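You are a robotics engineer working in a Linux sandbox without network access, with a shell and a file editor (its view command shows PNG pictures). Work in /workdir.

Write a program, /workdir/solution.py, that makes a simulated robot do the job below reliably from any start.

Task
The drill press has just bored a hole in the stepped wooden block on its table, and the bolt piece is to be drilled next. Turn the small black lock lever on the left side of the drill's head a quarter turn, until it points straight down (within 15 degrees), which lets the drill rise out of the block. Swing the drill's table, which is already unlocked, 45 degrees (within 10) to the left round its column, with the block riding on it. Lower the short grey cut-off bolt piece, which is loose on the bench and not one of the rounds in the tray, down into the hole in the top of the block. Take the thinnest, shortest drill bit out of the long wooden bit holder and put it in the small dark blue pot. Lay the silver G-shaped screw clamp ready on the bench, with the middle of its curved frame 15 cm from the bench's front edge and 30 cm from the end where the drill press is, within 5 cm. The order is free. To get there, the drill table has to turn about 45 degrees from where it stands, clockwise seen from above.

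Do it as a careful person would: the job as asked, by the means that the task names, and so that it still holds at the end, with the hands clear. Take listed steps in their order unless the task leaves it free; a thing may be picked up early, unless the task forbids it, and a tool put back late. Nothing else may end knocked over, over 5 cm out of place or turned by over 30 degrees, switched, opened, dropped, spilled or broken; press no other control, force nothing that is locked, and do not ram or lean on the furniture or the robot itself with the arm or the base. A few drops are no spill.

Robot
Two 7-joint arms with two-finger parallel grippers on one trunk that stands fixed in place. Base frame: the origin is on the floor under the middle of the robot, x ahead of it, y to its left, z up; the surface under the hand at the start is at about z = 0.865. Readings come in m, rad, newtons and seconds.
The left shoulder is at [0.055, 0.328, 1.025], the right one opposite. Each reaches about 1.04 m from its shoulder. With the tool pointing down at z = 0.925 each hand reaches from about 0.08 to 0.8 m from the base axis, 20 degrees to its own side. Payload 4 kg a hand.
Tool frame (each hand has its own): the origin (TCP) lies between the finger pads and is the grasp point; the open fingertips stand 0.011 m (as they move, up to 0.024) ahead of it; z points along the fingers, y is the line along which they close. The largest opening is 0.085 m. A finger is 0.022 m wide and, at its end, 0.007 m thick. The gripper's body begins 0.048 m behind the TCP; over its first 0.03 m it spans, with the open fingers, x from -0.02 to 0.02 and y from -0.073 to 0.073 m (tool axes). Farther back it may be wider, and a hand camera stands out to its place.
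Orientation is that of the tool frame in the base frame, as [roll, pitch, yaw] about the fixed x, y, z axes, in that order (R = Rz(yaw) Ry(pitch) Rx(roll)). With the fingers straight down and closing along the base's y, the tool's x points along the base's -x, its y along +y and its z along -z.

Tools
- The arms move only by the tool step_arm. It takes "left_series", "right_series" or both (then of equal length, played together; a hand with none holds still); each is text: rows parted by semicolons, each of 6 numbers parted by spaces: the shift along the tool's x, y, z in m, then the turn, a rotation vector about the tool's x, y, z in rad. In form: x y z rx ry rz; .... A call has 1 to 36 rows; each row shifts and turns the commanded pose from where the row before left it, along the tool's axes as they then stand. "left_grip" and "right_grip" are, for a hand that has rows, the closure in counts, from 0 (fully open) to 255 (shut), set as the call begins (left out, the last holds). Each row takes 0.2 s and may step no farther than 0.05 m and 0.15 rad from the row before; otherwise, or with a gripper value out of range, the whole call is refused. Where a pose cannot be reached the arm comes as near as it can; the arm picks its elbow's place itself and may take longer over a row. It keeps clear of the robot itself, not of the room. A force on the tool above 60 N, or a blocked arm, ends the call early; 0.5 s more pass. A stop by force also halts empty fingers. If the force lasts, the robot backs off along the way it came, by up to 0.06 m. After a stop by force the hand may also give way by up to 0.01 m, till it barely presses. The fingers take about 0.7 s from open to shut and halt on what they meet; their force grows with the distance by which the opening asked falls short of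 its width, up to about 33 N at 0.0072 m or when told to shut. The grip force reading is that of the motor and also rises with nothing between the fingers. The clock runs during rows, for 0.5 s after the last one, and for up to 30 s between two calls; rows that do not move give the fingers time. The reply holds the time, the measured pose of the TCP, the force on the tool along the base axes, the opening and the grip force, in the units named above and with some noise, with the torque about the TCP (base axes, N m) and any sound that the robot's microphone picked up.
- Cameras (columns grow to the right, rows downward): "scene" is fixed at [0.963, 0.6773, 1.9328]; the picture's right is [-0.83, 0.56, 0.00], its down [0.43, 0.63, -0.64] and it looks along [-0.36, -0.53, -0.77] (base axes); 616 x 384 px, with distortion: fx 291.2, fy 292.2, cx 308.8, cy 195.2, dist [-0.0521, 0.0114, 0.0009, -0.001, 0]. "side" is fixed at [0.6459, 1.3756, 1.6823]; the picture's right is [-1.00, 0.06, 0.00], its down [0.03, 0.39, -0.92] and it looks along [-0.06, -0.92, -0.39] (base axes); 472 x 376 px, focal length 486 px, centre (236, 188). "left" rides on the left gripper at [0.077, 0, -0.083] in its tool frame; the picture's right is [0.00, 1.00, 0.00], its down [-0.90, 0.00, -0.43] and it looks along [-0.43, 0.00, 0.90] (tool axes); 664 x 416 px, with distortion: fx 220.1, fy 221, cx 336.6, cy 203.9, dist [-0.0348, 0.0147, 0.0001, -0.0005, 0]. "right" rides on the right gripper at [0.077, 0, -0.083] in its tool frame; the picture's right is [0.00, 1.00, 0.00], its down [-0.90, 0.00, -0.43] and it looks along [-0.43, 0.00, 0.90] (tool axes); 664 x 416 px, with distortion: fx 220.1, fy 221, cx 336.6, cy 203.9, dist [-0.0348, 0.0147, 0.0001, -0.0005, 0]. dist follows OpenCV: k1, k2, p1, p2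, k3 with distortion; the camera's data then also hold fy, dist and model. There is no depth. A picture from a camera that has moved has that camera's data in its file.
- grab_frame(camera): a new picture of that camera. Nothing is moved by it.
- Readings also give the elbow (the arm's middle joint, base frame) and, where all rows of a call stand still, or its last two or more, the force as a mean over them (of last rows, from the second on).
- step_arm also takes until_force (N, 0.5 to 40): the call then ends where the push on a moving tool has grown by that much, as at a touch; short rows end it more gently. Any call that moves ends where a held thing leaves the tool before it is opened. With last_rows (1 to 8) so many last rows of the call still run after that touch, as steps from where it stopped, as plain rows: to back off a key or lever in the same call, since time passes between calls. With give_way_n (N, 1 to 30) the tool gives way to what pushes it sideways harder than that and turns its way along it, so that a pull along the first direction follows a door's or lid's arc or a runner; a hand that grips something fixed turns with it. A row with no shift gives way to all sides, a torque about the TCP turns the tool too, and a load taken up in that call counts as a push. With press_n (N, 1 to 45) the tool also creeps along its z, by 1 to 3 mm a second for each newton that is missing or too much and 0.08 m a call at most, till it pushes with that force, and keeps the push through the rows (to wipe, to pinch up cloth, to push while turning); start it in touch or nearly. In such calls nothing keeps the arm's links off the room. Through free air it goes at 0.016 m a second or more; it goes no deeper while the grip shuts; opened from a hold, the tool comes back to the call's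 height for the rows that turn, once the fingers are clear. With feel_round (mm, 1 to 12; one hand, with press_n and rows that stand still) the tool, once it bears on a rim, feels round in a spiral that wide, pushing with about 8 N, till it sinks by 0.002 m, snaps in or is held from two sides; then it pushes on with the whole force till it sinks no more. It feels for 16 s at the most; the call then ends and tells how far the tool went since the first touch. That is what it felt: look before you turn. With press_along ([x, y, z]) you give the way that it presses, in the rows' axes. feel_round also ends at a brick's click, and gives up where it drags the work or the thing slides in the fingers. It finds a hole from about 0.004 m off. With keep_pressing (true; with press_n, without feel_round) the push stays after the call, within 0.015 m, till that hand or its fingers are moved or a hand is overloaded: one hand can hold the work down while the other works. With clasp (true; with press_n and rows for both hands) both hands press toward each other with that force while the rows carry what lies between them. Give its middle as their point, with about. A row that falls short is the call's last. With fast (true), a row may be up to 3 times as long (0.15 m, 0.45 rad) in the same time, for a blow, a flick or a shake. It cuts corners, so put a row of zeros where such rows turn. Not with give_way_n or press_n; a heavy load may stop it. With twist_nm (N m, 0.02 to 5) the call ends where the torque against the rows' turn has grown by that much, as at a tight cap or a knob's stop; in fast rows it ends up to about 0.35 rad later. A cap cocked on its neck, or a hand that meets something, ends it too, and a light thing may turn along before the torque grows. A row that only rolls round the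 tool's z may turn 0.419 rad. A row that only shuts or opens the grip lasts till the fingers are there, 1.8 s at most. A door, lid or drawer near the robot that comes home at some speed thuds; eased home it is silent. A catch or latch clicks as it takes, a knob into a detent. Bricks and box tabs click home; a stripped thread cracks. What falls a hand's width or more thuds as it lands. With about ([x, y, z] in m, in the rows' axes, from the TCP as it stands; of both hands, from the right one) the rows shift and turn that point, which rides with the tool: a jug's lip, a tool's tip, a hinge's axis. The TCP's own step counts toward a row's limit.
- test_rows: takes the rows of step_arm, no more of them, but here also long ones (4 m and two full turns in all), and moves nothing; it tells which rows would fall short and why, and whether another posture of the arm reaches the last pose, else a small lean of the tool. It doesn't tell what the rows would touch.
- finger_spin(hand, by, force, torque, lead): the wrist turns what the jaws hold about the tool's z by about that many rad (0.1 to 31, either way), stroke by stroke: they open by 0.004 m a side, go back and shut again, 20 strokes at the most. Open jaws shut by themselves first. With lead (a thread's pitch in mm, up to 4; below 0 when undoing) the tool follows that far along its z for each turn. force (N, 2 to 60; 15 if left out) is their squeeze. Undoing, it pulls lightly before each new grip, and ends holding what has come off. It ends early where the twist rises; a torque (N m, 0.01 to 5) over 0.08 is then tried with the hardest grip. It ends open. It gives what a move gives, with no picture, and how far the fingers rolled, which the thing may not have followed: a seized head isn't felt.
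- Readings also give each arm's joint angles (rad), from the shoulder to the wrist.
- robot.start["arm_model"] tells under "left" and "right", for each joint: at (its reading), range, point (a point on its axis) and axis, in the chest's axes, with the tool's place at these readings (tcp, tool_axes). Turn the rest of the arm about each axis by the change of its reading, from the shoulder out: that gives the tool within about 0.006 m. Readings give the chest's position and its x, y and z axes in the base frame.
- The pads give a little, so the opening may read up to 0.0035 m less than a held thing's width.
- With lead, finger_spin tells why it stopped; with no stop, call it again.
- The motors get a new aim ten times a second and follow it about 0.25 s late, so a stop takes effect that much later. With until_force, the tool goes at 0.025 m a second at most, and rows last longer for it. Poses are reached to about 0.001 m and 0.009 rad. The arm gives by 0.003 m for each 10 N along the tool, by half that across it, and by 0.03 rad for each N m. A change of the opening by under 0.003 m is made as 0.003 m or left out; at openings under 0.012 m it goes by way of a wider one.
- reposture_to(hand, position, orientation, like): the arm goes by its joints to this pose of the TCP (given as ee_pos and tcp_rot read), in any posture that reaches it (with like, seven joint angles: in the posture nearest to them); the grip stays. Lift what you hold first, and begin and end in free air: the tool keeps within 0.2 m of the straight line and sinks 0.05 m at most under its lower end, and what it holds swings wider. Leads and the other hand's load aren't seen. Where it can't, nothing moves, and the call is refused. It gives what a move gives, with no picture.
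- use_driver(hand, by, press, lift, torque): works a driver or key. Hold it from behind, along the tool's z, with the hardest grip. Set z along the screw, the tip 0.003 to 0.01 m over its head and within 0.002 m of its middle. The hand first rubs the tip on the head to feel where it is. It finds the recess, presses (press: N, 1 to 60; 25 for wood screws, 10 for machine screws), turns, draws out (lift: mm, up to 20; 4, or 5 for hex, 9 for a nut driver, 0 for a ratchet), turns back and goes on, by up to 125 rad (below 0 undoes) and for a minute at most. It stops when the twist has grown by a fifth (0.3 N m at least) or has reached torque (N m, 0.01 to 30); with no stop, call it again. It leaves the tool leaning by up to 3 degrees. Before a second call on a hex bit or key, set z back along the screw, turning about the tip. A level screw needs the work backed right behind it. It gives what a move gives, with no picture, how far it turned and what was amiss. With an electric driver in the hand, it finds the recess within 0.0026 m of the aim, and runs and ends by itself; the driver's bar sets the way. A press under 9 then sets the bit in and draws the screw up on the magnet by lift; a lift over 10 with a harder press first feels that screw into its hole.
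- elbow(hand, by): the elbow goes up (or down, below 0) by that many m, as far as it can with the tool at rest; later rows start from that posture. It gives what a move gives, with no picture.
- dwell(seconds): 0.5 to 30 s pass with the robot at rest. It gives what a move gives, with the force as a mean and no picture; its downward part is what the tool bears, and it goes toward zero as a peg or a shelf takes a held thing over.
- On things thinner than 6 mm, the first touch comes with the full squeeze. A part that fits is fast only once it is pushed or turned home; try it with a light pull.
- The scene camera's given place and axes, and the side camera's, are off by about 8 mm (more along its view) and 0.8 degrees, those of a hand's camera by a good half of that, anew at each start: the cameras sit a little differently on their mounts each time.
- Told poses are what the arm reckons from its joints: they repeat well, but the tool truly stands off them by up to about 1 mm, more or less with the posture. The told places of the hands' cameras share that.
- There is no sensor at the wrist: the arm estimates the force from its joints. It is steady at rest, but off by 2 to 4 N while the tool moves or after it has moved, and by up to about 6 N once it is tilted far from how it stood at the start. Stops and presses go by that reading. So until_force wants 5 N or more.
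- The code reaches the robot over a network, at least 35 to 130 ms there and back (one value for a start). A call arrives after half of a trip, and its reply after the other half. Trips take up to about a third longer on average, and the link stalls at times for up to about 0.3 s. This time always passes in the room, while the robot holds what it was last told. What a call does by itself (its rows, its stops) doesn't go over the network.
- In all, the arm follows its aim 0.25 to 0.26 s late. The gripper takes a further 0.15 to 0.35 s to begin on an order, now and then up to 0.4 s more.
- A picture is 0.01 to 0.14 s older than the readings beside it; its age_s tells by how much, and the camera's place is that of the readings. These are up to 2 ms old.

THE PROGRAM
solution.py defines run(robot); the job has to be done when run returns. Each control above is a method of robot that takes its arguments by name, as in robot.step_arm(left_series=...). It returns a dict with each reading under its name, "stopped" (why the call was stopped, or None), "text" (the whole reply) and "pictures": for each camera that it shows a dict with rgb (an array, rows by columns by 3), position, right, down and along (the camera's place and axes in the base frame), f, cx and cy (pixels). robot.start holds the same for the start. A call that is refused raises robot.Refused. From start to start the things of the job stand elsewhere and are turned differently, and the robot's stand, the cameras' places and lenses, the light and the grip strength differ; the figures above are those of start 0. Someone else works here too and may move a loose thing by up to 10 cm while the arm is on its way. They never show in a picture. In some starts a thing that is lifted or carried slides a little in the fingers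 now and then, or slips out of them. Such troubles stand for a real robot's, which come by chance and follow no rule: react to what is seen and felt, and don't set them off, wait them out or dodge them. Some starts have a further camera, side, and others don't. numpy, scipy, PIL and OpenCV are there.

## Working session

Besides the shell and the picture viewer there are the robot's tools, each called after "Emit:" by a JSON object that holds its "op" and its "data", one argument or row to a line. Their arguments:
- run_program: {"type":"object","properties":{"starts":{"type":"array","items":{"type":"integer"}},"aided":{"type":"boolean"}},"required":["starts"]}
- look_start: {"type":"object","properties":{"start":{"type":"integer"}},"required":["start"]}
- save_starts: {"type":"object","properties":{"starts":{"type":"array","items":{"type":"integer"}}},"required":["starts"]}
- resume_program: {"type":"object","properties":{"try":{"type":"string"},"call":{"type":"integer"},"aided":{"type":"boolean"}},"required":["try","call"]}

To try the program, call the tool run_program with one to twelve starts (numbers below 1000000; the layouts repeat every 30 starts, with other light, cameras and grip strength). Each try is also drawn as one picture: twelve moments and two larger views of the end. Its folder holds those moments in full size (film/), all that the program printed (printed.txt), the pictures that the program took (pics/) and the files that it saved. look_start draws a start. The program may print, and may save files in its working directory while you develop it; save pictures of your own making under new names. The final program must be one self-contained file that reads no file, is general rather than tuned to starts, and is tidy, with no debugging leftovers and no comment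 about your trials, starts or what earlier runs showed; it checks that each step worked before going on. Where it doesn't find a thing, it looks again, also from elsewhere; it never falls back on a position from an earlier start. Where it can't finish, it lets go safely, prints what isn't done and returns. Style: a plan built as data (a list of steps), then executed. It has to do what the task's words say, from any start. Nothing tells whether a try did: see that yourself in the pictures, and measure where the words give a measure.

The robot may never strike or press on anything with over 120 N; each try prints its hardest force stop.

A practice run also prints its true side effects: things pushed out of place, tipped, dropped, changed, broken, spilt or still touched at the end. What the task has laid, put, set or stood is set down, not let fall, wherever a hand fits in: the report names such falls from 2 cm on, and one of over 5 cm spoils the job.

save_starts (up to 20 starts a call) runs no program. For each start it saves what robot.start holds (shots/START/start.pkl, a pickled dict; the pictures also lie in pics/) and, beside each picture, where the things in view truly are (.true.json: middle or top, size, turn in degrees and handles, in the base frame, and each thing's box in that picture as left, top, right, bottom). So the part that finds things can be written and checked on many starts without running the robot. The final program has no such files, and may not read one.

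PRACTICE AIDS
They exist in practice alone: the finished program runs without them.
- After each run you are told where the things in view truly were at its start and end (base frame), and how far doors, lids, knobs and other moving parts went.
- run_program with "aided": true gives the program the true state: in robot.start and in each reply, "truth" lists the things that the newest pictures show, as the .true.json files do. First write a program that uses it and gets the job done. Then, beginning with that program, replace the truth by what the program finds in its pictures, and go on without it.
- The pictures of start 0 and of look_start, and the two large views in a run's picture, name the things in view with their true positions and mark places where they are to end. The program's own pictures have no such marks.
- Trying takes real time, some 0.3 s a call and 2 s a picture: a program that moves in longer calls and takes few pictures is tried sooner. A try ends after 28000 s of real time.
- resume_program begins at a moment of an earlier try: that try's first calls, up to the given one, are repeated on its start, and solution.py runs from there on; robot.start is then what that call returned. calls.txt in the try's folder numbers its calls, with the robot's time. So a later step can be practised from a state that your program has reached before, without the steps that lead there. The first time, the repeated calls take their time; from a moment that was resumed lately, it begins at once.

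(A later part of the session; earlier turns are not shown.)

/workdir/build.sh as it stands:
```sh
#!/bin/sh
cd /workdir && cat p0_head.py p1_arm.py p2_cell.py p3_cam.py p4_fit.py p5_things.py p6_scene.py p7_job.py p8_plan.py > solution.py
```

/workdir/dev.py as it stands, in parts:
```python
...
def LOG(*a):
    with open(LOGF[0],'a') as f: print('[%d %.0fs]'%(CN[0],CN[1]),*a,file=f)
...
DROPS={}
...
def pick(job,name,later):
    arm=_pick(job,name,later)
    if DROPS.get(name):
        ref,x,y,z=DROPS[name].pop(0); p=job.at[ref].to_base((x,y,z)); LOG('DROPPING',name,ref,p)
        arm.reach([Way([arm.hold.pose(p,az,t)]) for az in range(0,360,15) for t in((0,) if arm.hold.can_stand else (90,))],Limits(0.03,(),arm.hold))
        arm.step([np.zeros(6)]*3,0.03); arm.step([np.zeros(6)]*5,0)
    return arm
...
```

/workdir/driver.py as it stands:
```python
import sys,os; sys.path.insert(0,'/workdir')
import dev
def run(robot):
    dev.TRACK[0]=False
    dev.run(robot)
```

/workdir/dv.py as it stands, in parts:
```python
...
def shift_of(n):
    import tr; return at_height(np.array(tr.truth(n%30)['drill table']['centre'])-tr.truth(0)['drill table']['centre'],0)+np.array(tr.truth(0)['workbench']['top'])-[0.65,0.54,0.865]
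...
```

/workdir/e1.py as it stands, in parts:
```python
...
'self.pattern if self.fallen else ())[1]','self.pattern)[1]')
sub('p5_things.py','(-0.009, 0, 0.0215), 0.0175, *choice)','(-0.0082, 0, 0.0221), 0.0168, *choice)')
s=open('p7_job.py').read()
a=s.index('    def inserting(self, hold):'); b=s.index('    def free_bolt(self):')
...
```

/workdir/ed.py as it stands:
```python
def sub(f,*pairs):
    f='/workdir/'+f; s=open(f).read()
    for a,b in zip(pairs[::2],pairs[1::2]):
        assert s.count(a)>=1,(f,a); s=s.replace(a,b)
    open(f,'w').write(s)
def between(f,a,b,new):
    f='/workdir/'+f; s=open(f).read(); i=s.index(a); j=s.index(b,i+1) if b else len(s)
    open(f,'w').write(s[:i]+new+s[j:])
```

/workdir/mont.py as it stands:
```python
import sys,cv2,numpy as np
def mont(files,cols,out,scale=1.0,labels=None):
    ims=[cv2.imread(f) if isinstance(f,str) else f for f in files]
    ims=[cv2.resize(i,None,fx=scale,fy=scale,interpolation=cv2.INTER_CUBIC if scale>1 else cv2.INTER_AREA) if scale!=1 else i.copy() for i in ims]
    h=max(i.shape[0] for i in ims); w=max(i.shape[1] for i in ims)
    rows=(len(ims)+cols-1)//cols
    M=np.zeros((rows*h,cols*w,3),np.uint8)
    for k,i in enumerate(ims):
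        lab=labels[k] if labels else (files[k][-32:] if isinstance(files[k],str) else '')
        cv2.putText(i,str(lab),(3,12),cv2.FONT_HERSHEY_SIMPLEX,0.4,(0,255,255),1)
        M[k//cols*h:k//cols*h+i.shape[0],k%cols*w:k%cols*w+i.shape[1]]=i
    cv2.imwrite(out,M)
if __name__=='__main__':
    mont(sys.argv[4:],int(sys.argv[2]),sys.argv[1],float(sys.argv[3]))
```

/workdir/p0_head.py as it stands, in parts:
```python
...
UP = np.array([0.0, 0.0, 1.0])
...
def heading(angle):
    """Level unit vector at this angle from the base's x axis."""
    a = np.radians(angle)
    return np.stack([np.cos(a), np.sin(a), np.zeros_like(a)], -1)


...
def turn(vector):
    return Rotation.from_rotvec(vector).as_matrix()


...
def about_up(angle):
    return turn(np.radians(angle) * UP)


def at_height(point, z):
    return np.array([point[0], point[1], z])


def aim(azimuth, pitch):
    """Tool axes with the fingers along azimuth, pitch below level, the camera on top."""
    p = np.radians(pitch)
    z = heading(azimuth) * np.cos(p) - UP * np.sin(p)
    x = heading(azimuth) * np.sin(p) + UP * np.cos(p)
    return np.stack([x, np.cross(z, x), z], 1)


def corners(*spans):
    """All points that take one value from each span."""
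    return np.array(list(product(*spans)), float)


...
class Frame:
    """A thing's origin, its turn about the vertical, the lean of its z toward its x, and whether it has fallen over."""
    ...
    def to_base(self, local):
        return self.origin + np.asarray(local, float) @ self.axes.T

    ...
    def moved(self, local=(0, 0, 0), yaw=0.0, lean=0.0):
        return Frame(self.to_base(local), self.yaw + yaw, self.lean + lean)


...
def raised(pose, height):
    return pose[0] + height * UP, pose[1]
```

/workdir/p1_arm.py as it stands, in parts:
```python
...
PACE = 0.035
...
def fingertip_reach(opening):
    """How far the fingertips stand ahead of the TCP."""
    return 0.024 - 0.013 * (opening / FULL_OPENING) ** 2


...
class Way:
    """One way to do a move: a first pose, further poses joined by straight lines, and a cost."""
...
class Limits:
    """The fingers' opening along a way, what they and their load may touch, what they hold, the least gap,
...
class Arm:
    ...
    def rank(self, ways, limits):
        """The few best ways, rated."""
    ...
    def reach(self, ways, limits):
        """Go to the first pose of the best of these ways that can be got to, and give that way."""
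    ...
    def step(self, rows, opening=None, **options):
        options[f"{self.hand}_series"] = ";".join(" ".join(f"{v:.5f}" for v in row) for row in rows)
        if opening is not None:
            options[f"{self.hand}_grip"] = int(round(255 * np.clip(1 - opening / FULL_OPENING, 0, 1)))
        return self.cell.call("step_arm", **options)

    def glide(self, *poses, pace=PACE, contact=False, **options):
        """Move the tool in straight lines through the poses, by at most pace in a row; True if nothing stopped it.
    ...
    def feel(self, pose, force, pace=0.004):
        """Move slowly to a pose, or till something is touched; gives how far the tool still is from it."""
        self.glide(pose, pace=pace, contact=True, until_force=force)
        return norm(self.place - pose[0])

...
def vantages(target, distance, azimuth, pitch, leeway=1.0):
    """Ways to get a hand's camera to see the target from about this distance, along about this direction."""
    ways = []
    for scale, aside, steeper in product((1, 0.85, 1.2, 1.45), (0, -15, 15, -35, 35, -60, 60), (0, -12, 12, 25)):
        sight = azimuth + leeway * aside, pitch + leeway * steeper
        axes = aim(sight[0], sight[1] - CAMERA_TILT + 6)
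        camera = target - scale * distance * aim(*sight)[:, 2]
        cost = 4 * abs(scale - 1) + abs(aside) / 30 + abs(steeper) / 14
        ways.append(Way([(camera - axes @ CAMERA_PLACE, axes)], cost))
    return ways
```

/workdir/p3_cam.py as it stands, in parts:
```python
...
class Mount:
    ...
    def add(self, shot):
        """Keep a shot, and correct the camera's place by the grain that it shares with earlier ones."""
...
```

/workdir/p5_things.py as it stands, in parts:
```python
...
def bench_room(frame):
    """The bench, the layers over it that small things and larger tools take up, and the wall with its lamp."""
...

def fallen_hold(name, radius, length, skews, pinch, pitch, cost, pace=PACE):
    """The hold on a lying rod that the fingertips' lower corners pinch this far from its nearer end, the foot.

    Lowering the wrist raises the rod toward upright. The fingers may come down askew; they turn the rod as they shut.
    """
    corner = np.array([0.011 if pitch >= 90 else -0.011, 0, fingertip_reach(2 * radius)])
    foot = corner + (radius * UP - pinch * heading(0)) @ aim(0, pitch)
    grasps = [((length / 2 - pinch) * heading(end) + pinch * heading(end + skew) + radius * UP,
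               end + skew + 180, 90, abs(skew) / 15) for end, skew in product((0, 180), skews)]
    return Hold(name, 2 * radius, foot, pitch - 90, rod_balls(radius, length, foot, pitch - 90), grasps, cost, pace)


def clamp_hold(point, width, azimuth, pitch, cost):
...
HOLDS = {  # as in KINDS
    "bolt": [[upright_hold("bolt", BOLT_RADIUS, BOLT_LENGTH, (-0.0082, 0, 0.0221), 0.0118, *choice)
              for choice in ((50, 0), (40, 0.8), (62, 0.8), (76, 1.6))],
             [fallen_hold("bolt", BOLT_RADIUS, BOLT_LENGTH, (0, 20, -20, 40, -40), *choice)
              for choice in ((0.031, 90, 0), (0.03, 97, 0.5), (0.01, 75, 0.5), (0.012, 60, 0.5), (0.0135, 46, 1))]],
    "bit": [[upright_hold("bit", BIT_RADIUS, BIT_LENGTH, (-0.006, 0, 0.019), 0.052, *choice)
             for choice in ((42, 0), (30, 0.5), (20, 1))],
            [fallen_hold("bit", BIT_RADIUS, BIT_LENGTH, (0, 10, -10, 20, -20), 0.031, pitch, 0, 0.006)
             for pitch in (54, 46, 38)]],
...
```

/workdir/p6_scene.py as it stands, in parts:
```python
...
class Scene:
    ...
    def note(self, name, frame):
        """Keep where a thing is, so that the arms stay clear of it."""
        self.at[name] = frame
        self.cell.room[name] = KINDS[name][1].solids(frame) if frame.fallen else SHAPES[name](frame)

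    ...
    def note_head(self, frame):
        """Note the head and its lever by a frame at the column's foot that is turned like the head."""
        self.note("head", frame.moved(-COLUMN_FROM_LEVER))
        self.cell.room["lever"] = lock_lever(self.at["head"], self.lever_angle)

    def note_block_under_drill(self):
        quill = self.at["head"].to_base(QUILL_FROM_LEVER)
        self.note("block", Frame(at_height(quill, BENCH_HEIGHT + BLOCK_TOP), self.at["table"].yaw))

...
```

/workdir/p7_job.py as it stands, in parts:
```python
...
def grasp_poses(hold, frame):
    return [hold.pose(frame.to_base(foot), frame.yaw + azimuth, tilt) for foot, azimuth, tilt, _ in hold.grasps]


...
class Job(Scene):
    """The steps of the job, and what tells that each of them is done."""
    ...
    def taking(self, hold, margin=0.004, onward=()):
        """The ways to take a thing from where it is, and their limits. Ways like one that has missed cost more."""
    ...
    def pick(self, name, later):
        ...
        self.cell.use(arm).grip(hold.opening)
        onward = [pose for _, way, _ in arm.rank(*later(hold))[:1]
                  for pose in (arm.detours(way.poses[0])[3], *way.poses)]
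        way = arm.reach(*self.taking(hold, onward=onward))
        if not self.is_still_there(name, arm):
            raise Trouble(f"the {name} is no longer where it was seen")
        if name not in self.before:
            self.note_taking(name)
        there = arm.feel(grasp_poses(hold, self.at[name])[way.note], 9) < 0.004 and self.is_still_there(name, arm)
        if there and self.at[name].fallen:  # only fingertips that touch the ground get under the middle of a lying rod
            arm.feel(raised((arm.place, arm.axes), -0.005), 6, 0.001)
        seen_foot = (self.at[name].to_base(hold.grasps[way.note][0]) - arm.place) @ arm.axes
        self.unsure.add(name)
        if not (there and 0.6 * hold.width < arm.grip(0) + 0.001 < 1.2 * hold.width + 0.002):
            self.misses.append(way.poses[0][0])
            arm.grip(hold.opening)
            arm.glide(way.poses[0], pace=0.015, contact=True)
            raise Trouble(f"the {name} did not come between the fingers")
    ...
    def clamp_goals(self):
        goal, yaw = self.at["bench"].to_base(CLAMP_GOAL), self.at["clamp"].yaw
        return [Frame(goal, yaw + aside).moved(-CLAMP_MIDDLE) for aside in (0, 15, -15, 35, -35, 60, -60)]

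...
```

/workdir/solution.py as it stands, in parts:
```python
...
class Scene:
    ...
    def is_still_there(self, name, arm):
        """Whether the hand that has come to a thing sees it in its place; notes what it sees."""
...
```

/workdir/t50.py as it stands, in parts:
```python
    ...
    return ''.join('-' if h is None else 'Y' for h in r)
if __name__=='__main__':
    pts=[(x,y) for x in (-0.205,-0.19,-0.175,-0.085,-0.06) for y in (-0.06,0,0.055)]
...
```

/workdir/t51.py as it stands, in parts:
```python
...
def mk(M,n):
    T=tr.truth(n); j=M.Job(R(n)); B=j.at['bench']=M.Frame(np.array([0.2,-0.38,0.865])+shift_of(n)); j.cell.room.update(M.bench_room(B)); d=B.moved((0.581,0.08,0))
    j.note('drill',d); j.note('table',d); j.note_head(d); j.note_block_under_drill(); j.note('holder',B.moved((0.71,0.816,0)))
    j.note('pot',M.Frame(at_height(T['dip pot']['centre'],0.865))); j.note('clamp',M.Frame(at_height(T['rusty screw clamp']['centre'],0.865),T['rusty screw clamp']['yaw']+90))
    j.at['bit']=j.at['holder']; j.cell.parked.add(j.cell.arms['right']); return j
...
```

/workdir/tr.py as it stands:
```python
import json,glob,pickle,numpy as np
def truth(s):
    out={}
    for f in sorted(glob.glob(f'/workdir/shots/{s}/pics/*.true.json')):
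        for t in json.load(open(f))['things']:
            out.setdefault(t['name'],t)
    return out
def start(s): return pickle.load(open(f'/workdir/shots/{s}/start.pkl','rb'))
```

```bash
cd /workdir && nproc && cat > t52.py <<'EOF'
"""map of where a fallen bit can be taken: t52.py LAYOUT"""
import sys,tr
from dv import *
import dv
from multiprocessing import Pool
class R:
    def __init__(s,n): s.start=tr.start(n)
def mk(M,n):
    T=tr.truth(n); j=M.Job(R(n)); B=j.at['bench']=M.Frame(np.array([0.2,-0.38,0.865])+shift_of(n)); j.cell.room.update(M.bench_room(B)); d=B.moved((0.581,0.08,0))
    j.note('drill',d); j.note('table',d); j.note_head(d); j.note_block_under_drill(); j.note('holder',B.moved((0.71,0.816,0)))
    j.note('pot',M.Frame(at_height(T['dip pot']['centre'],0.865))); j.note('clamp',M.Frame(at_height(T['rusty screw clamp']['centre'],0.865),T['rusty screw clamp']['yaw']+90))
    j.at['bit']=j.at['holder']; j.cell.parked.add(j.cell.arms['right']); return j
def one(a):
    n,dx,dy,yaw=a
    j=mk(dv,n); H=j.at['holder']
    if dx>-0.027-0.0015-0.0305*abs(np.cos(np.radians(yaw))) and dy<0.03 and dx<0: return ' # '
    j.note('bit',Frame(H.to_base((dx,dy,0)),yaw,fallen=True))
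    arm=j.cell.arms['left']; c=[]
    for h in HOLDS['bit'][1]:
        w,l=j.taking(h); r=arm.rank(w,replace(l,alone=True))
        if r: c.append(r[0][0])
    return '%3.0f'%min(c) if c else ' . '
if __name__=='__main__':
    n=int(sys.argv[1]); dy=float(sys.argv[2]); j=mk(dv,n); print(j.at['holder'].origin, j.cell.arms['left'].chain.arm_length, j.cell.arms['left'].chain.hand_length)
    yaws=range(0,180,15); dxs=(-0.032,-0.04,-0.048,-0.056,-0.065,-0.08,-0.1,-0.13)
    with Pool(4) as p: out=p.map(one,[(n,dx,dy,y) for dx in dxs for y in yaws])
    print('dx     '+' '.join('%3d'%y for y in yaws))
    for i,dx in enumerate(dxs): print('%6.3f'%dx,' '.join(out[i*12:i*12+12]))
EOF
export OMP_NUM_THREADS=1 OPENBLAS_NUM_THREADS=1; time python3 t52.py 24 -0.28; python3 t52.py 24 -0.05; python3 t52.py 0 -0.15; python3 - <<'EOF'
import sys; sys.path.insert(0,'/workdir')
from dv import *
import tr
for n in range(30): print(n, shift_of(n)[:2].round(2), np.array(tr.truth(n)['dip pot']['centre'][:2]).round(2))
EOF
```

```text
2
[0.91  0.486 0.865] 0.7353937256320457 0.3095002005464826
dx       0  15  30  45  60  75  90 105 120 135 150 165
-0.032  #   #   #   #   #   #   .   #   #   #   #   # 
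-0.040  #   #   #   #   #   .   .   .   #   #   #   # 
-0.048  #   #   #   #   .   .   .   .   .   #   #   # 
-0.056  #   #    2   2   3  .   .    3   3   2   2  # 
-0.065   1   1   2   2   3  .    3   2   2   1   1   1
-0.080   1   1   2   2   2   4   2   1   1   1   1   1
-0.100   1   1   1   2   2   3   2   1   1   1   1   1
-0.130   1   1   1   1   2   2   2   1   1   1   1   1
[0.91  0.486 0.865] 0.7353937256320457 0.3095002005464826
dx       0  15  30  45  60  75  90 105 120 135 150 165
-0.032  #   #   #   #   #   #   .   #   #   #   #   # 
-0.040  #   #   #   #   #   .   .   .   #   #   #   # 
-0.048  #   #   #   #   .   .   .   .   .   #   #   # 
-0.056  #   #    2   2   3   4  .   .    3   2   2  # 
-0.065   1   1   1   2   2   3   4   3   2   1   1   1
-0.080   1   1   1   1   1   2   3   2   2   1   1   1
-0.100   1   1   1   1   1   1   3   2   1   1   1   1
-0.130   1   1   1   1   1   1   2   2   1   1   1   1
[0.91  0.436 0.865] 0.7353980443224085 0.3095004393521972
dx       0  15  30  45  60  75  90 105 120 135 150 165
-0.032  #   #   #   #   #   #   .   #   #   #   #   # 
-0.040  #   #   #   #   #   .   .   .   #   #   #   # 
-0.048  #   #   #   #   .   .   .   .   .   #   #   # 
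-0.056  #   #    2   2   3   3  .    4   3   2   2  # 
-0.065   1   1   1   1   2   3  .    3   2   2   1   1
-0.080   1   1   1   1   1   2   3   2   1   1   1   1
-0.100   1   1   1   1   1   2   3   2   1   1   1   1
-0.130   1   1   1   1   1   2   2   2   1   1   1   1
0 [0. 0.] [0.85 0.05]
1 [ 0.05 -0.1 ] [ 0.87 -0.11]
2 [0.   0.05] [1.   0.13]
3 [ 0.   -0.05] [1.01 0.08]
4 [ 0.   -0.15] [ 0.98 -0.07]
5 [ 0.05 -0.1 ] [0.88 0.26]
6 [0.   0.05] [1.03 0.13]
7 [ 0.   -0.05] [1.   0.08]
8 [0.   0.05] [0.82 0.02]
9 [0.   0.05] [1.02 0.12]
10 [0.   0.15] [1.06 0.25]
11 [ 0.05 -0.1 ] [ 0.87 -0.02]
12 [0.   0.05] [0.68 0.19]
13 [ 0.   -0.05] [ 0.82 -0.09]
14 [ 0.   -0.05] [0.81 0.14]
15 [0. 0.] [1.02 0.06]
16 [0.  0.1] [0.71 0.23]
17 [ 0.05 -0.2 ] [ 0.78 -0.07]
18 [ 0.1  -0.05] [0.75 0.07]
19 [0.05 0.1 ] [0.77 0.21]
20 [ 0.   -0.05] [ 0.83 -0.1 ]
21 [ 0.   -0.05] [ 0.83 -0.13]
22 [0.05 0.  ] [0.88 0.25]
23 [ 0.   -0.15] [1.   0.08]
24 [0.   0.05] [0.82 0.09]
25 [ 0.   -0.15] [ 1.   -0.08]
26 [ 0.   -0.15] [1.01 0.07]
27 [ 0.   -0.15] [0.83 0.1 ]
28 [ 0.   -0.05] [0.81 0.19]
29 [ 0.1  -0.05] [ 0.95 -0.12]
real	0m9.383s
user	0m16.132s
sys	0m0.756s
```

```bash
cd /workdir && python3 - <<'EOF'
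from ed import sub
sub('p5_things.py','''def fallen_hold(name, radius, length, skews, pinch, pitch, cost, pace=PACE):
    """The hold on a lying rod that the fingertips' lower corners pinch this far from its nearer end, the foot.

    Lowering the wrist raises the rod toward upright. The fingers may come down askew; they turn the rod as they shut.
    """
    corner = np.array([0.011 if pitch >= 90 else -0.011, 0, fingertip_reach(2 * radius)])
    foot = corner + (radius * UP - pinch * heading(0)) @ aim(0, pitch)
    grasps = [((length / 2 - pinch) * heading(end) + pinch * heading(end + skew) + radius * UP,
               end + skew + 180, 90, abs(skew) / 15) for end, skew in product((0, 180), skews)]
''','''def fallen_hold(name, radius, length, skews, pinch, pitch, cost, pace=PACE):
    """The hold on a lying rod that the fingertips' lower corners pinch this far from its nearer end, the foot.

    Lowering the wrist raises the rod toward upright. Where room is short, the fingers may come down askew or to one
    side; they turn the rod and draw it over as they shut.
    """
    corner = np.array([0.011 if pitch >= 90 else -0.011, 0, fingertip_reach(2 * radius)])
    foot = corner + (radius * UP - pinch * heading(0)) @ aim(0, pitch)
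    grasps = [((length / 2 - pinch) * heading(end) + about_up(end + skew) @ (pinch, aside, radius),
               end + skew + 180, 90, abs(skew) / 15 + (aside / 0.006) ** 2)
              for end, skew, aside in product((0, 180), skews, (0, 0.007, -0.007, 0.015, -0.015))]
''')
sub('p5_things.py','(0, 10, -10, 20, -20), 0.031','(0, 10, -10, 20, -20, 35, -35, 50, -50), 0.031')
sub('dev.py','''        ref,x,y,z=DROPS[name].pop(0); p=job.at[ref].to_base((x,y,z)); LOG('DROPPING',name,ref,p)
        arm.reach(''','''        ref,x,y,z,*lean=DROPS[name].pop(0); p=job.at[ref].to_base((x,y,z)); LOG('DROPPING',name,ref,p,lean)
        if lean:
            Rl=turn(np.radians(25)*heading(lean[0]+90)); ps=[Rl@aim(az,arm.hold.pitch) for az in range(-30,31,10)]; ps=[(p-a@arm.hold.foot,a) for a in ps]
            w=arm.reach([Way([raised(q,0.04),q]) for q in ps],Limits(0.016,('bench','clutter','holder'),arm.hold)); arm.glide(w.poses[1],pace=0.005)
            arm.step([np.zeros(6)]*3,0.016); arm.step([np.r_[0,0,-0.02,0,0,0]]*3); arm.step([np.zeros(6)]*5,0)
        arm.reach(''')
EOF
export OMP_NUM_THREADS=1 OPENBLAS_NUM_THREADS=1; time python3 t52.py 24 -0.28; python3 t52.py 24 -0.05; python3 t52.py 11 -0.15
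```

```text
[0.91  0.486 0.865] 0.7353937256320457 0.3095002005464826
dx       0  15  30  45  60  75  90 105 120 135 150 165
-0.032  #   #   #   #   #   #   .   #   #   #   #   # 
-0.040  #   #   #   #   #   .   .   .   #   #   #   # 
-0.048  #   #   #   #    5   6   7   6   5  #   #   # 
-0.056  #   #    2   2   3   4   4   3   3   2   2  # 
-0.065   1   1   2   2   3   4   3   2   2   1   1   1
-0.080   1   1   2   2   2   3   2   1   1   1   1   1
-0.100   1   1   1   2   2   3   2   1   1   1   1   1
-0.130   1   1   1   1   2   2   2   1   1   1   1   1
[0.91  0.486 0.865] 0.7353937256320457 0.3095002005464826
dx       0  15  30  45  60  75  90 105 120 135 150 165
-0.032  #   #   #   #   #   #   .   #   #   #   #   # 
-0.040  #   #   #   #   #   .   .   .   #   #   #   # 
-0.048  #   #   #   #    5   6   7   6   5  #   #   # 
-0.056  #   #    2   2   3   4   5   4   3   2   2  # 
-0.065   1   1   1   2   2   3   4   3   2   1   1   1
-0.080   1   1   1   1   1   2   3   2   2   1   1   1
-0.100   1   1   1   1   1   1   3   2   1   1   1   1
-0.130   1   1   1   1   1   1   2   2   1   1   1   1
[0.96  0.336 0.865] 0.7354172723181562 0.309500824443103
dx       0  15  30  45  60  75  90 105 120 135 150 165
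-0.032  #   #   #   #   #   #   .   #   #   #   #   # 
-0.040  #   #   #   #   #   .   .   .   #   #   #   # 
-0.048  #   #   #   #    5   7   7   6   5  #   #   # 
-0.056  #   #    2   2   4   5   5   4   3   2   2  # 
-0.065   1   1   1   2   3   4   4   3   2   2   1   1
-0.080   1   1   1   2   3   4   4   3   2   1   1   1
-0.100   1   1   1   2   2   3   4   3   1   1   1   1
-0.130   1   1   1   1   2   3   3   2   1   1   1   1
real	0m28.628s
user	0m49.178s
sys	0m5.212s
```

```bash
cd /workdir && cat p4*.py && sed -n 1,222p p3*.py
```

```text
# ---------------------------------------------------------------- finding shapes in pictures
#
# A pattern tells how a thing looks. It is a list of (layer, weight, points): the points, given in the
# thing's frame, show where that layer of a Shot is 1 if the weight is positive, and 0 if it is negative.

def evidence(shots, name, points):
    """From 1 where all the shots show this layer at these points to -1 where none does; near shots count more."""
    total, weights = 0.0, 0.0
    for shot in shots:
        values, seen = shot.sample(getattr(shot, name), points)
        weight = seen * np.minimum(0.16 / ((points - shot.place) ** 2).sum(-1), 2)
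        total, weights = total + weight * (2 * values - 1), weights + weight
    return total / np.maximum(weights, 0.5)


def search(shots, pattern, middle, reach, spacing, yaws=(0.0,), count=1):
    """The best places for a pattern within reach (in x and y) of the middle, as pairs of score and frame."""
    half = int(max(norm(points[:, :2]).max() for _, _, points in pattern) / spacing) + 2
    margin = np.array(reach) + half * spacing
    ground = lattice(middle[:2] - margin, middle[:2] + margin, spacing, middle[2])
    whole = sum(abs(weight) for _, weight, _ in pattern)
    levels = {}
    for name, weight, points in pattern:
        for z in set(points[:, 2]):
            levels.setdefault((name, z), []).append((weight / whole / len(points), points[points[:, 2] == z]))
    images = {(name, z): evidence(shots, name, ground + z * UP).astype(np.float32) for name, z in levels}
    ground, best, best_yaw = ground[half:-half, half:-half], -np.inf, 0.0
    for yaw in yaws:
        score = 0.0
        for level, parts in levels.items():
            kernel = np.zeros((2 * half + 1, 2 * half + 1), np.float32)
            for weight, points in parts:
                cells = np.round(points @ about_up(yaw).T / spacing).astype(int) + half
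                np.add.at(kernel, (cells[:, 0], cells[:, 1]), weight)
            score = score + cv2.filter2D(images[level], -1, kernel)[half:-half, half:-half]
        best, best_yaw = np.maximum(score, best), np.where(score > best, yaw, best_yaw)
    peaks = np.argwhere(best == ndimage.maximum_filter(best, int(0.03 / spacing)))
    peaks = map(tuple, peaks[np.argsort(-best[tuple(peaks.T)])[:count]])
    return [(float(best[at]), Frame(ground[at].copy(), float(best_yaw[at]))) for at in peaks]


def visible_edges(shot, solids, screens=()):
    """Points on the solids' edges that nothing hides from this shot, and the normals of those edges in it."""
    points, directions = (np.vstack(part) for part in zip(*(solid.outline(shot.place) for solid in solids)))
    sight = points[:, None] + unit(shot.place - points)[:, None] * np.geomspace(0.003, 0.3, 24)[:, None]
    hidden = norm(sight - points[:, None]) < norm(shot.place - points)[:, None]
    hidden &= np.min([solid.distance(sight) for solid in (*solids, *screens)], 0) < -0.001
    shown = ~hidden.any(1) & shot.sample(shot.light, points)[1]
    along = shot.project(points[shown] + 1e-4 * directions[shown]) - shot.project(points[shown])
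    return points[shown], unit(along[:, ::-1] * [1, -1] + 1e-9)


def edge_strength(shot, points, normals):
    """How clearly an edge with these normals runs through each of the points, from 0 to 1."""
    products = shot.sample(shot.edges, points)[0]
    x, y = normals.T
    slope = np.sqrt(np.maximum((products * np.c_[x * x - y * y, 4 * x * y, y * y - x * x]).sum(-1), 0))
    return slope / (slope + 0.08)


def climb(score, spread, rounds=10, count=120):
    """The change, of about this spread in each part, that scores best, and its score."""
    random, best, spread = np.random.default_rng(0), np.zeros(len(spread)), np.array(spread, float)
    for done in range(rounds):
        trials = best + spread * random.normal(size=(count * (1 if done else 4), len(spread)))
        trials[0] = best
        values = score(trials)
        elite = trials[np.argsort(-values)[:8]]
        best, spread = elite[0], 0.3 * spread + 0.6 * np.sqrt(((elite - elite[0]) ** 2).mean(0))
    return best, float(values.max())


def fit(shots, frame, spread, solids=(), pattern=(), screens=()):
    """Shift and turn a frame till the edges of the solids on it, and its pattern, match the shots.

    The spread tells how far off x, y, z and yaw may be. Gives the score, 1 at most, and the new frame.
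    """
    views = [(shot, *visible_edges(shot, solids, screens)) for shot in shots] if solids else []
    whole = sum(abs(weight) for _, weight, _ in pattern) + bool(solids)

    def score(changes):
        turns = np.swapaxes(turn(np.radians(changes[:, 3:]) * UP), 1, 2)

        def carry(points):
            return (points - frame.origin) @ turns + frame.origin + changes[:, None, :3]

        total = np.zeros(len(changes))
        for shot, points, normals in views:
            total += edge_strength(shot, carry(points), normals).sum(1) / max(sum(len(view[1]) for view in views), 10)
        for name, weight, points in pattern:
            total += weight * evidence(shots, name, carry(frame.to_base(points))).mean(1)
        return total / whole

    change, value = climb(score, spread)
    return value, replace(frame, origin=frame.origin + change[:3], yaw=frame.yaw + change[3])


def sharpness(shots, solids, screens=()):
    """How well the edges of solids show in the shots, from 0 to 1."""
    strengths = [edge_strength(shot, *visible_edges(shot, solids, screens)) for shot in shots]
    return float(np.concatenate(strengths).sum() / max(sum(map(len, strengths)), 10))


def silhouette(shots, solid):
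    """How well a rod stands out in the shots while nothing close round it does, 1 at most."""
    radius, half = solid.rounding, (solid.high[2] - solid.low[2]) / 2
    middle, axis = solid.middle, solid.frame.axes[:, 2]
    total, weights = 0.0, 1e-6
    for shot in shots:
        sight, distance = unit(middle - shot.place), norm(middle - shot.place)
        side = unit(np.cross(axis, sight) + 1e-9)
        plane = np.array([np.cross(sight, side), side, sight])
        reach = half * abs(axis @ plane[0]) + radius * abs(axis @ sight)
        x, y = np.array([reach, radius]) + 0.001 + 2.5 * distance / shot.focal[0]
        body = corners(np.linspace(-0.8, 0.8, 9) * reach, (-0.4 * radius, 0.4 * radius), (0,))
        inside, body_seen = shot.sample(shot.odd, middle + body @ plane)
        around, seen = shot.sample(shot.odd, middle + border(x, y, 0, 0.001) @ plane)
        weight = body_seen.all() * seen.mean() / distance ** 2
        total, weights = total + weight * (inside.mean() - 2 * (seen * around ** 2).mean()), weights + weight
    return total / weights


def presence(shots, solid):
    """How much anything stands out in the shots along the axis of a rod, or close beside it, from 0 to 1."""
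    shots = sorted(shots, key=lambda shot: norm(shot.place - solid.middle))[:20]
    lines = corners((0,), (-0.002, 0, 0.002), np.linspace(solid.low[2], solid.high[2], 12))
    return float(evidence(shots, "odd", solid.frame.to_base(lines)).reshape(3, -1).mean(1).max() + 1) / 2


def likeness(shot, pattern, frame):
    """How well those parts of a pattern match that are in view, from -1 to 1."""
    total, in_view = 0.0, 0.0
    for name, weight, points in pattern:
        values, seen = shot.sample(getattr(shot, name), frame.to_base(points))
        total, in_view = total + weight * ((2 * values - 1) * seen).mean(), in_view + abs(weight) * seen.mean()
    return total / max(in_view, 0.25 * sum(abs(weight) for _, weight, _ in pattern))


@dataclass
class Kind:
    """How to know a thing: its pattern, its solids in a frame, their least scores, and the steps of a search."""
    pattern: list
    solids: object
    least: tuple
    spacing: float
    yaws: tuple = (0.0,)
    fallen: bool = False

    spread = property(lambda self: (self.spacing, self.spacing, 0, max(np.diff(self.yaws), default=0) / 2))

    def refine(self, shots, frame):
        """Correct a frame that is nearly right; gives the scores of pattern and edges too."""
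        score, frame = fit(shots, frame, self.spread, pattern=self.pattern) if self.pattern else (1.0, frame)
        edges, frame = fit(shots, frame, self.spread, self.solids(frame)) if self.solids else (1.0, frame)
        return (score, edges), frame

    def candidates(self, shots, middle, reach, count=3, yaw=0.0):
        """The likeliest frames within reach of the middle, each with how far it passes the least scores."""
        found = []
        for _, frame in search(shots, self.pattern, middle, np.broadcast_to(reach, 2), self.spacing,
                               yaw + np.array(self.yaws), count):
            scores, frame = self.refine(shots, replace(frame, fallen=self.fallen))
            surplus = [score - least for score, least in zip(scores, self.least)]
            found.append((min(surplus) + 0.1 * sum(surplus) * bool(self.solids), frame))
        return sorted(found, key=lambda pair: -pair[0])

    def recheck(self, shot, frame):
        """The corrected frame, if a close shot that may show only a part of the thing still shows it there."""
        (_, edges, *_), frame = self.refine([shot], frame)
        score = likeness(shot, self.pattern, frame) if self.pattern else sharpness([shot], self.solids(frame)[:1])
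        return frame if score > self.least[0] - 0.15 and (not self.solids or edges > self.least[1] - 0.1) else None


class SmallRod(Kind):
    """A kind whose silhouette is scored too, and whose pattern keeps the fit off its shadow's edges."""

    def refine(self, shots, frame):
        score, frame = fit(shots, frame, self.spread, pattern=self.pattern)
        frame = fit(shots, frame, self.spread, self.solids(frame), self.pattern)[1]
        return (score, sharpness(shots, self.solids(frame)), silhouette(shots, *self.solids(frame))), frame


# ---------------------------------------------------------------- pictures

class Mount:
    """How a hand camera truly sits (a shift and a turn in its own axes), and how it shows the bench's wood."""

    def __init__(self):
        self.error = np.zeros(6)
        self.wood = None
        self.shots, self.matches = [], []

    def add(self, shot):
        """Keep a shot, and correct the camera's place by the grain that it shares with earlier ones."""
        if self.wood is None:
            self.wood = wood_tint(shot)
        if len(self.matches) < 40:
            partners = sorted(self.shots, key=lambda old: norm(old.place - shot.place))
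            for old in [old for old in partners if norm(old.place - shot.place) > 0.03][:4]:
                pixels = match_on_bench(old, shot)
                if len(pixels[0]) >= 8:
                    self.matches.append((old, shot, *pixels))
            if self.matches and self.matches[-1][1] is shot:
                self.calibrate()
        self.shots.append(shot)

    def calibrate(self):
        def misfit(values):
            self.error, z = values[:6], BENCH_HEIGHT + values[6]
            gaps = [(a.on_level(u, z) - b.on_level(v, z))[:, :2].ravel() for a, b, u, v in self.matches]
            return np.r_[np.arcsinh(np.concatenate(gaps) / 0.001), values / ([0.003] * 3 + [0.005] * 3 + [0.0002])]

        self.error = least_squares(misfit, np.r_[self.error, 0], x_scale=0.001).x[:6]


def layer(compute, kept=12):
    """An image that is derived from a shot; it is kept only for the few shots that were used last."""
    return property(lru_cache(kept)(compute))


class Shot:
    """A hand camera's picture, with the camera's lens and place."""

    def __init__(self, picture, mount, tool, opening, blockers=()):
        self.pixels = np.array(picture["rgb"], np.uint8)
        self.mount, self.tool, self.opening, self.blockers = mount, tool, opening, blockers
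        self.told_place = np.array(picture["position"], float)
        told = np.stack([picture["right"], picture["down"], picture["along"]], 1)
        self.told_axes = Rotation.from_matrix(told).as_matrix()
        self.focal = np.array([picture["f"], picture.get("fy", picture["f"])], float)
        self.centre = np.array([picture["cx"], picture["cy"]], float)
        self.lens = np.array(picture.get("dist", np.zeros(5)), float)

    rgb = property(lambda self: self.pixels.astype(np.float32))
    place = property(lambda self: self.told_place + self.told_axes @ self.mount.error[:3])
    axes = property(lambda self: self.told_axes @ turn(self.mount.error[3:]))

    def distort(self, flat):
        k1, k2, p1, p2, k3 = self.lens
        x, y = flat[..., 0], flat[..., 1]
        r2 = x * x + y * y
        radial = 1 + r2 * (k1 + r2 * (k2 + r2 * k3))
        return np.stack([x * radial + 2 * p1 * x * y + p2 * (r2 + 2 * x * x),
                         y * radial + 2 * p2 * x * y + p1 * (r2 + 2 * y * y)], -1)

    def project(self, points):
        """Pixels (column, row) of points; far outside the picture for points behind the camera."""
        local = (np.asarray(points, float) - self.place) @ self.axes
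        flat = np.where(local[..., 2:] > 0.005, local[..., :2] / np.maximum(local[..., 2:], 0.005), 3.0)
        return self.distort(np.clip(flat, -3, 3)) * self.focal + self.centre

    def rays(self, pixels):
        target = (np.asarray(pixels, float) - self.centre) / self.focal
        flat = target
        for _ in range(8):
            flat = np.clip(flat + target - self.distort(flat), -3, 3)
        return unit(np.concatenate([flat, np.ones_like(flat[..., :1])], -1)) @ self.axes.T

    def on_level(self, pixels, z):
        """Where the rays through these pixels meet the level z."""
        rays = self.rays(pixels)
        return self.place + rays * ((z - self.place[2]) / np.minimum(rays[..., 2:], -1e-3))

    def from_tool(self, points):
        return self.tool[0] + np.asarray(points, float) @ self.tool[1].T

    @partial(layer, kept=40)
    def free(self):
        """1 where the hand's own parts and the other arm leave the view free, else 0."""
        half, tip = self.opening / 2, fingertip_reach(self.opening)
        parts = [corners((-0.0115, 0.0115), (half - 0.0005, half + 0.008), (tip + 0.001, tip - 0.04)),
                 corners((-0.01, 0.01), (half + 0.004, half + 0.015), (tip - 0.005, tip - 0.045)),
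                 np.vstack([corners((-0.02, 0.02), (half, half + 0.03), (tip - 0.042,)),
                            corners((-0.02, 0.024), (0.004 + 0.3 * half, 0.078), (-0.066,))]),
                 corners((-0.03, 0.04), (0, 0.03), (-0.068, -0.075))]
        mask = np.ones(self.pixels.shape[:2], np.float32)
        for part, side in product(parts, (1, -1)):
            pixels = self.project(self.from_tool(part * [1, side, 1]))
            cv2.fillConvexPoly(mask, cv2.convexHull(np.round(pixels).astype(np.int32)), 0)
        for centre, radius in self.blockers:
            if (centre - self.place) @ self.axes[:, 2] > radius + 0.01:
                pixels = self.project(centre + radius * unit(corners(*[(-2, -1, 1, 2)] * 3)))
                cv2.fillConvexPoly(mask, cv2.convexHull(np.round(pixels).astype(np.int32)), 0)
        return cv2.erode(mask, np.ones((3, 3)), borderValue=0)

    @layer
    def light(self):
        """Logarithm of the brightness."""
        return np.log(self.rgb.mean(2) + 8)

    @layer
    def tint(self):
        """Logarithms of red to green and of green to blue, less those of the bench's wood."""
        colour = np.log(cv2.GaussianBlur(self.rgb, (0, 0), 0.6) + 4)
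        return colour[..., :2] - colour[..., 1:] - self.mount.wood

    @layer
    def grey(self):
        """0 for the colour of the bench's wood, near 1 for things without colour, more for blue."""
        return -self.tint.sum(2) / (0.75 * self.mount.wood.sum())

    steel = layer(lambda self: np.clip((self.grey - 0.2) / 0.5, 0, 1))
    blue = layer(lambda self: np.clip((self.grey - 1.25) / 0.3, 0, 1))
    red = layer(lambda self: np.clip((self.tint[..., 0] - 0.04) / 0.08, 0, 1) * (self.light > 3.3))

    @layer
    def wood(self):
        """How much a pixel looks like the bare bench, from 0 to 1."""
        off = np.hypot(self.tint[..., 0] / 0.16, np.minimum(self.tint[..., 1], 0) / 0.24)
        return np.exp(-off ** 4) * np.clip((self.light - 3.3) / 0.5, 0, 1)

    @layer
    def bright_wood(self):
        """Like wood, but without the bench's shaded sides."""
        usual = np.median(self.light[self.wood > 0.9]) if self.wood.max() > 0.9 else 0.0
        return self.wood * np.clip((self.light - usual + 0.8) / 0.3, 0, 1).astype(np.float32)

    def darker(self, pixels, step):
        """How much darker a spot or line, narrower than so many pixels, is than its surroundings, from 0 to 1."""
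        window = cv2.getStructuringElement(cv2.MORPH_ELLIPSE, (pixels, pixels))
        light = cv2.GaussianBlur(self.light, (0, 0), 0.4 + pixels / 45)
        return np.clip(cv2.morphologyEx(light, cv2.MORPH_BLACKHAT, window) / step, 0, 1)

    dark_spots = layer(lambda self: self.darker(27, 0.9))
    dark_lines = layer(lambda self: self.darker(9, 0.4))

    @partial(layer, kept=40)
    def odd(self):
        """How much a pixel stands out from its surroundings, in brightness or by lack of colour, from 0 to 1."""
        open_view = np.where(self.free[..., None] > 0, self.pixels, cv2.medianBlur(self.pixels, 151))
        change = np.log((self.rgb + 6) / (cv2.medianBlur(open_view, 41) + np.float32(6)))
        return np.clip(1.7 * np.abs(change.mean(2)) + 3 * np.maximum(change[..., 2] - change[..., 0], 0) - 0.4, 0, 1)

    metal = layer(lambda self: self.steel * self.odd)

    @layer
    def edges(self):
        """Products xx, xy, yy of the slopes of brightness and tint."""
        layers = cv2.GaussianBlur(np.dstack([self.light, 0.8 * self.tint * np.clip(self.light - 3, 0, 1)[..., None]]),
                                  (0, 0), 0.7)
        x, y = (cv2.Scharr(layers, -1, *order, scale=1 / 32) for order in ((1, 0), (0, 1)))
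        return np.dstack([(x * x).sum(2), (x * y).sum(2), (y * y).sum(2)])

    def sample(self, image, points):
        """The image's values where these points show, and whether they are in view."""
        pixels = self.project(points).astype(np.float32)
        shape, count = pixels.shape[:-1], pixels.size // 2
        pixels = np.resize(pixels, (count // 1024 + 1, 1024, 2))
        values, seen = (cv2.remap(source, pixels, None, cv2.INTER_LINEAR) for source in (image, self.free))
        return (values.reshape(-1, *image.shape[2:])[:count].reshape(shape + image.shape[2:]),
                (seen.ravel()[:count] > 0.99).reshape(shape))


class Retake(Shot):
    """A shot from where an earlier one was taken. Only what has changed since counts as odd."""

    def __init__(self, shot, earlier):
        vars(self).update(vars(shot), earlier=earlier)

    @layer
    def odd(self):
        new, old = (cv2.GaussianBlur(shot.light, (0, 0), 0.8) for shot in (self, self.earlier))
        warp = cv2.findTransformECC(new, old, np.eye(2, 3, dtype=np.float32), cv2.MOTION_AFFINE,
                                    (cv2.TERM_CRITERIA_COUNT, 30, 0), self.free.astype(np.uint8), 5)[1]
        old = cv2.warpAffine(old, warp, new.shape[::-1], flags=cv2.INTER_LINEAR | cv2.WARP_INVERSE_MAP)
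        old += np.median(new - old)
        change = np.maximum(new - cv2.dilate(old, None), cv2.erode(old, None) - new)
        return np.clip(cv2.morphologyEx(change, cv2.MORPH_CLOSE, np.ones((5, 5))) / 0.12 - 0.3, 0, 1)


def wood_tint(shot):
    """The most common tint among the bright, warm pixels of a picture of the bench."""
    colour = np.log(cv2.GaussianBlur(shot.rgb, (0, 0), 1.5) + 4)
    tint = (colour[..., :2] - colour[..., 1:])[(shot.free > 0) & (colour[..., 0] > 4.2)]
    warm = tint[tint.sum(1) > 0.5]
    if len(warm) < 2000:
        raise Trouble("a hand's camera shows no wooden bench")
    return np.median(warm, 0).astype(np.float32)


def match_on_bench(first, second):
    """Pixel pairs at which two shots show the same spot of the bench's grain."""
    spacing, z = 0.0015, BENCH_HEIGHT
    middle = (first.place + second.place) / 2
    points = lattice(middle - (0.3, 0.5, 0), middle + (0.55, 0.5, 0), spacing, z)
    images, usable = [], np.ones(points.shape[:2], bool)
    for shot in (first, second):
        light, seen = shot.sample(shot.light, points)
        detail = cv2.GaussianBlur(light, (0, 0), 1.3) - cv2.GaussianBlur(light, (0, 0), 7)
        images.append(np.clip(128 + 900 * detail, 0, 255).astype(np.uint8))
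        steep = (shot.place[2] - z) / norm(points - shot.place) > 0.5
        bare = shot.sample(shot.wood, points)[0] > 0.3
        usable &= cv2.blur((seen & steep & bare).astype(np.float32), (45, 45)) > 0.96
    spots = cv2.goodFeaturesToTrack(images[0], 150, 0.01, 14, mask=usable.astype(np.uint8), blockSize=15)
    if spots is None:
        return np.zeros((0, 2)), np.zeros((0, 2))
    moved = cv2.calcOpticalFlowPyrLK(*images, spots, None, winSize=(29, 29), maxLevel=2)[0]
    spots, moved = spots[:, 0], moved[:, 0]
    patches = [[cv2.getRectSubPix(image, (29, 29), spot) for spot in at] for image, at in zip(images, (spots, moved))]
    alike = np.array([cv2.matchTemplate(a, b, cv2.TM_CCOEFF_NORMED)[0, 0] for a, b in zip(*patches)]) > 0.7
    return tuple(shot.project(points[0, 0] + spacing * np.c_[at[alike, ::-1], np.zeros(alike.sum())])
                 for shot, at in ((first, spots), (second, moved)))
```

```bash
cd /workdir && python3 - <<'EOF'
from ed import sub
sub('p5_things.py','def fallen_hold(name, radius, length, skews, pinch, pitch, cost, pace=PACE):','def fallen_hold(name, radius, length, skews, shifts, pinch, pitch, cost, pace=PACE):',
'''              for end, skew, aside in product((0, 180), skews, (0, 0.007, -0.007, 0.015, -0.015))]''',
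'''              for end, skew, aside in product((0, 180), both_ways(skews), both_ways(shifts))]''',
'BOLT_LENGTH, (0, 20, -20, 40, -40), *choice)','BOLT_LENGTH, (20, 40), (0.007,), *choice)',
'(0, 10, -10, 20, -20, 35, -35, 50, -50), 0.031','(10, 20, 35, 50), (0.007, 0.015), 0.031')
sub('p0_head.py','''def corners(*spans):''','''def both_ways(*steps):
    """Zero, and each of the steps to either side."""
    return [0, *(side * step for step in steps for side in (1, -1))]


def corners(*spans):''')
sub('p5_things.py','both_ways(skews), both_ways(shifts)','both_ways(*skews), both_ways(*shifts)')
sub('p7_job.py','''        there = arm.feel(grasp_poses(hold, self.at[name])[way.note], 9) < 0.004 and self.is_still_there(name, arm)
        if there and self.at[name].fallen:  # only''','''        lies = self.at[name].fallen
        short = arm.feel(grasp_poses(hold, self.at[name])[way.note], 9)
        there = short < (0.007 if lies else 0.004) and self.is_still_there(name, arm)
        if there and lies:  # only''',
'for aside in (0, 15, -15, 35, -35, 60, -60)]','for aside in both_ways(15, 35, 60)]')
sub('p1_arm.py','(0, -15, 15, -35, 35, -60, 60), (0, -12, 12, 25)','both_ways(15, 35, 60), (0, -12, 12, 25)')
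EOF
grep -n "both_ways" p*.py; cp driver.py solution.py; cat > drops.json <<'EOF'
[{"bit":[["holder",-0.052,-0.22,0.003,270]],"only":["find","put"]},
 {"bit":[["holder",-0.046,-0.10,0.003,90]],"only":["find","put"]},
 {"bit":[["holder",-0.06,-0.15,0.003,290]],"only":["find","put"]},
 {"bit":[["holder",-0.06,-0.12,0.003,65]],"only":["find","put"]}]
EOF
```

```text
p0_head.py:80:def both_ways(*steps):
p1_arm.py:433:    for scale, aside, steeper in product((1, 0.85, 1.2, 1.45), both_ways(15, 35, 60), (0, -12, 12, 25)):
p5_things.py:172:              for end, skew, aside in product((0, 180), both_ways(*skews), both_ways(*shifts))]
p7_job.py:353:        return [Frame(goal, yaw + aside).moved(-CLAMP_MIDDLE) for aside in both_ways(15, 35, 60)]
```

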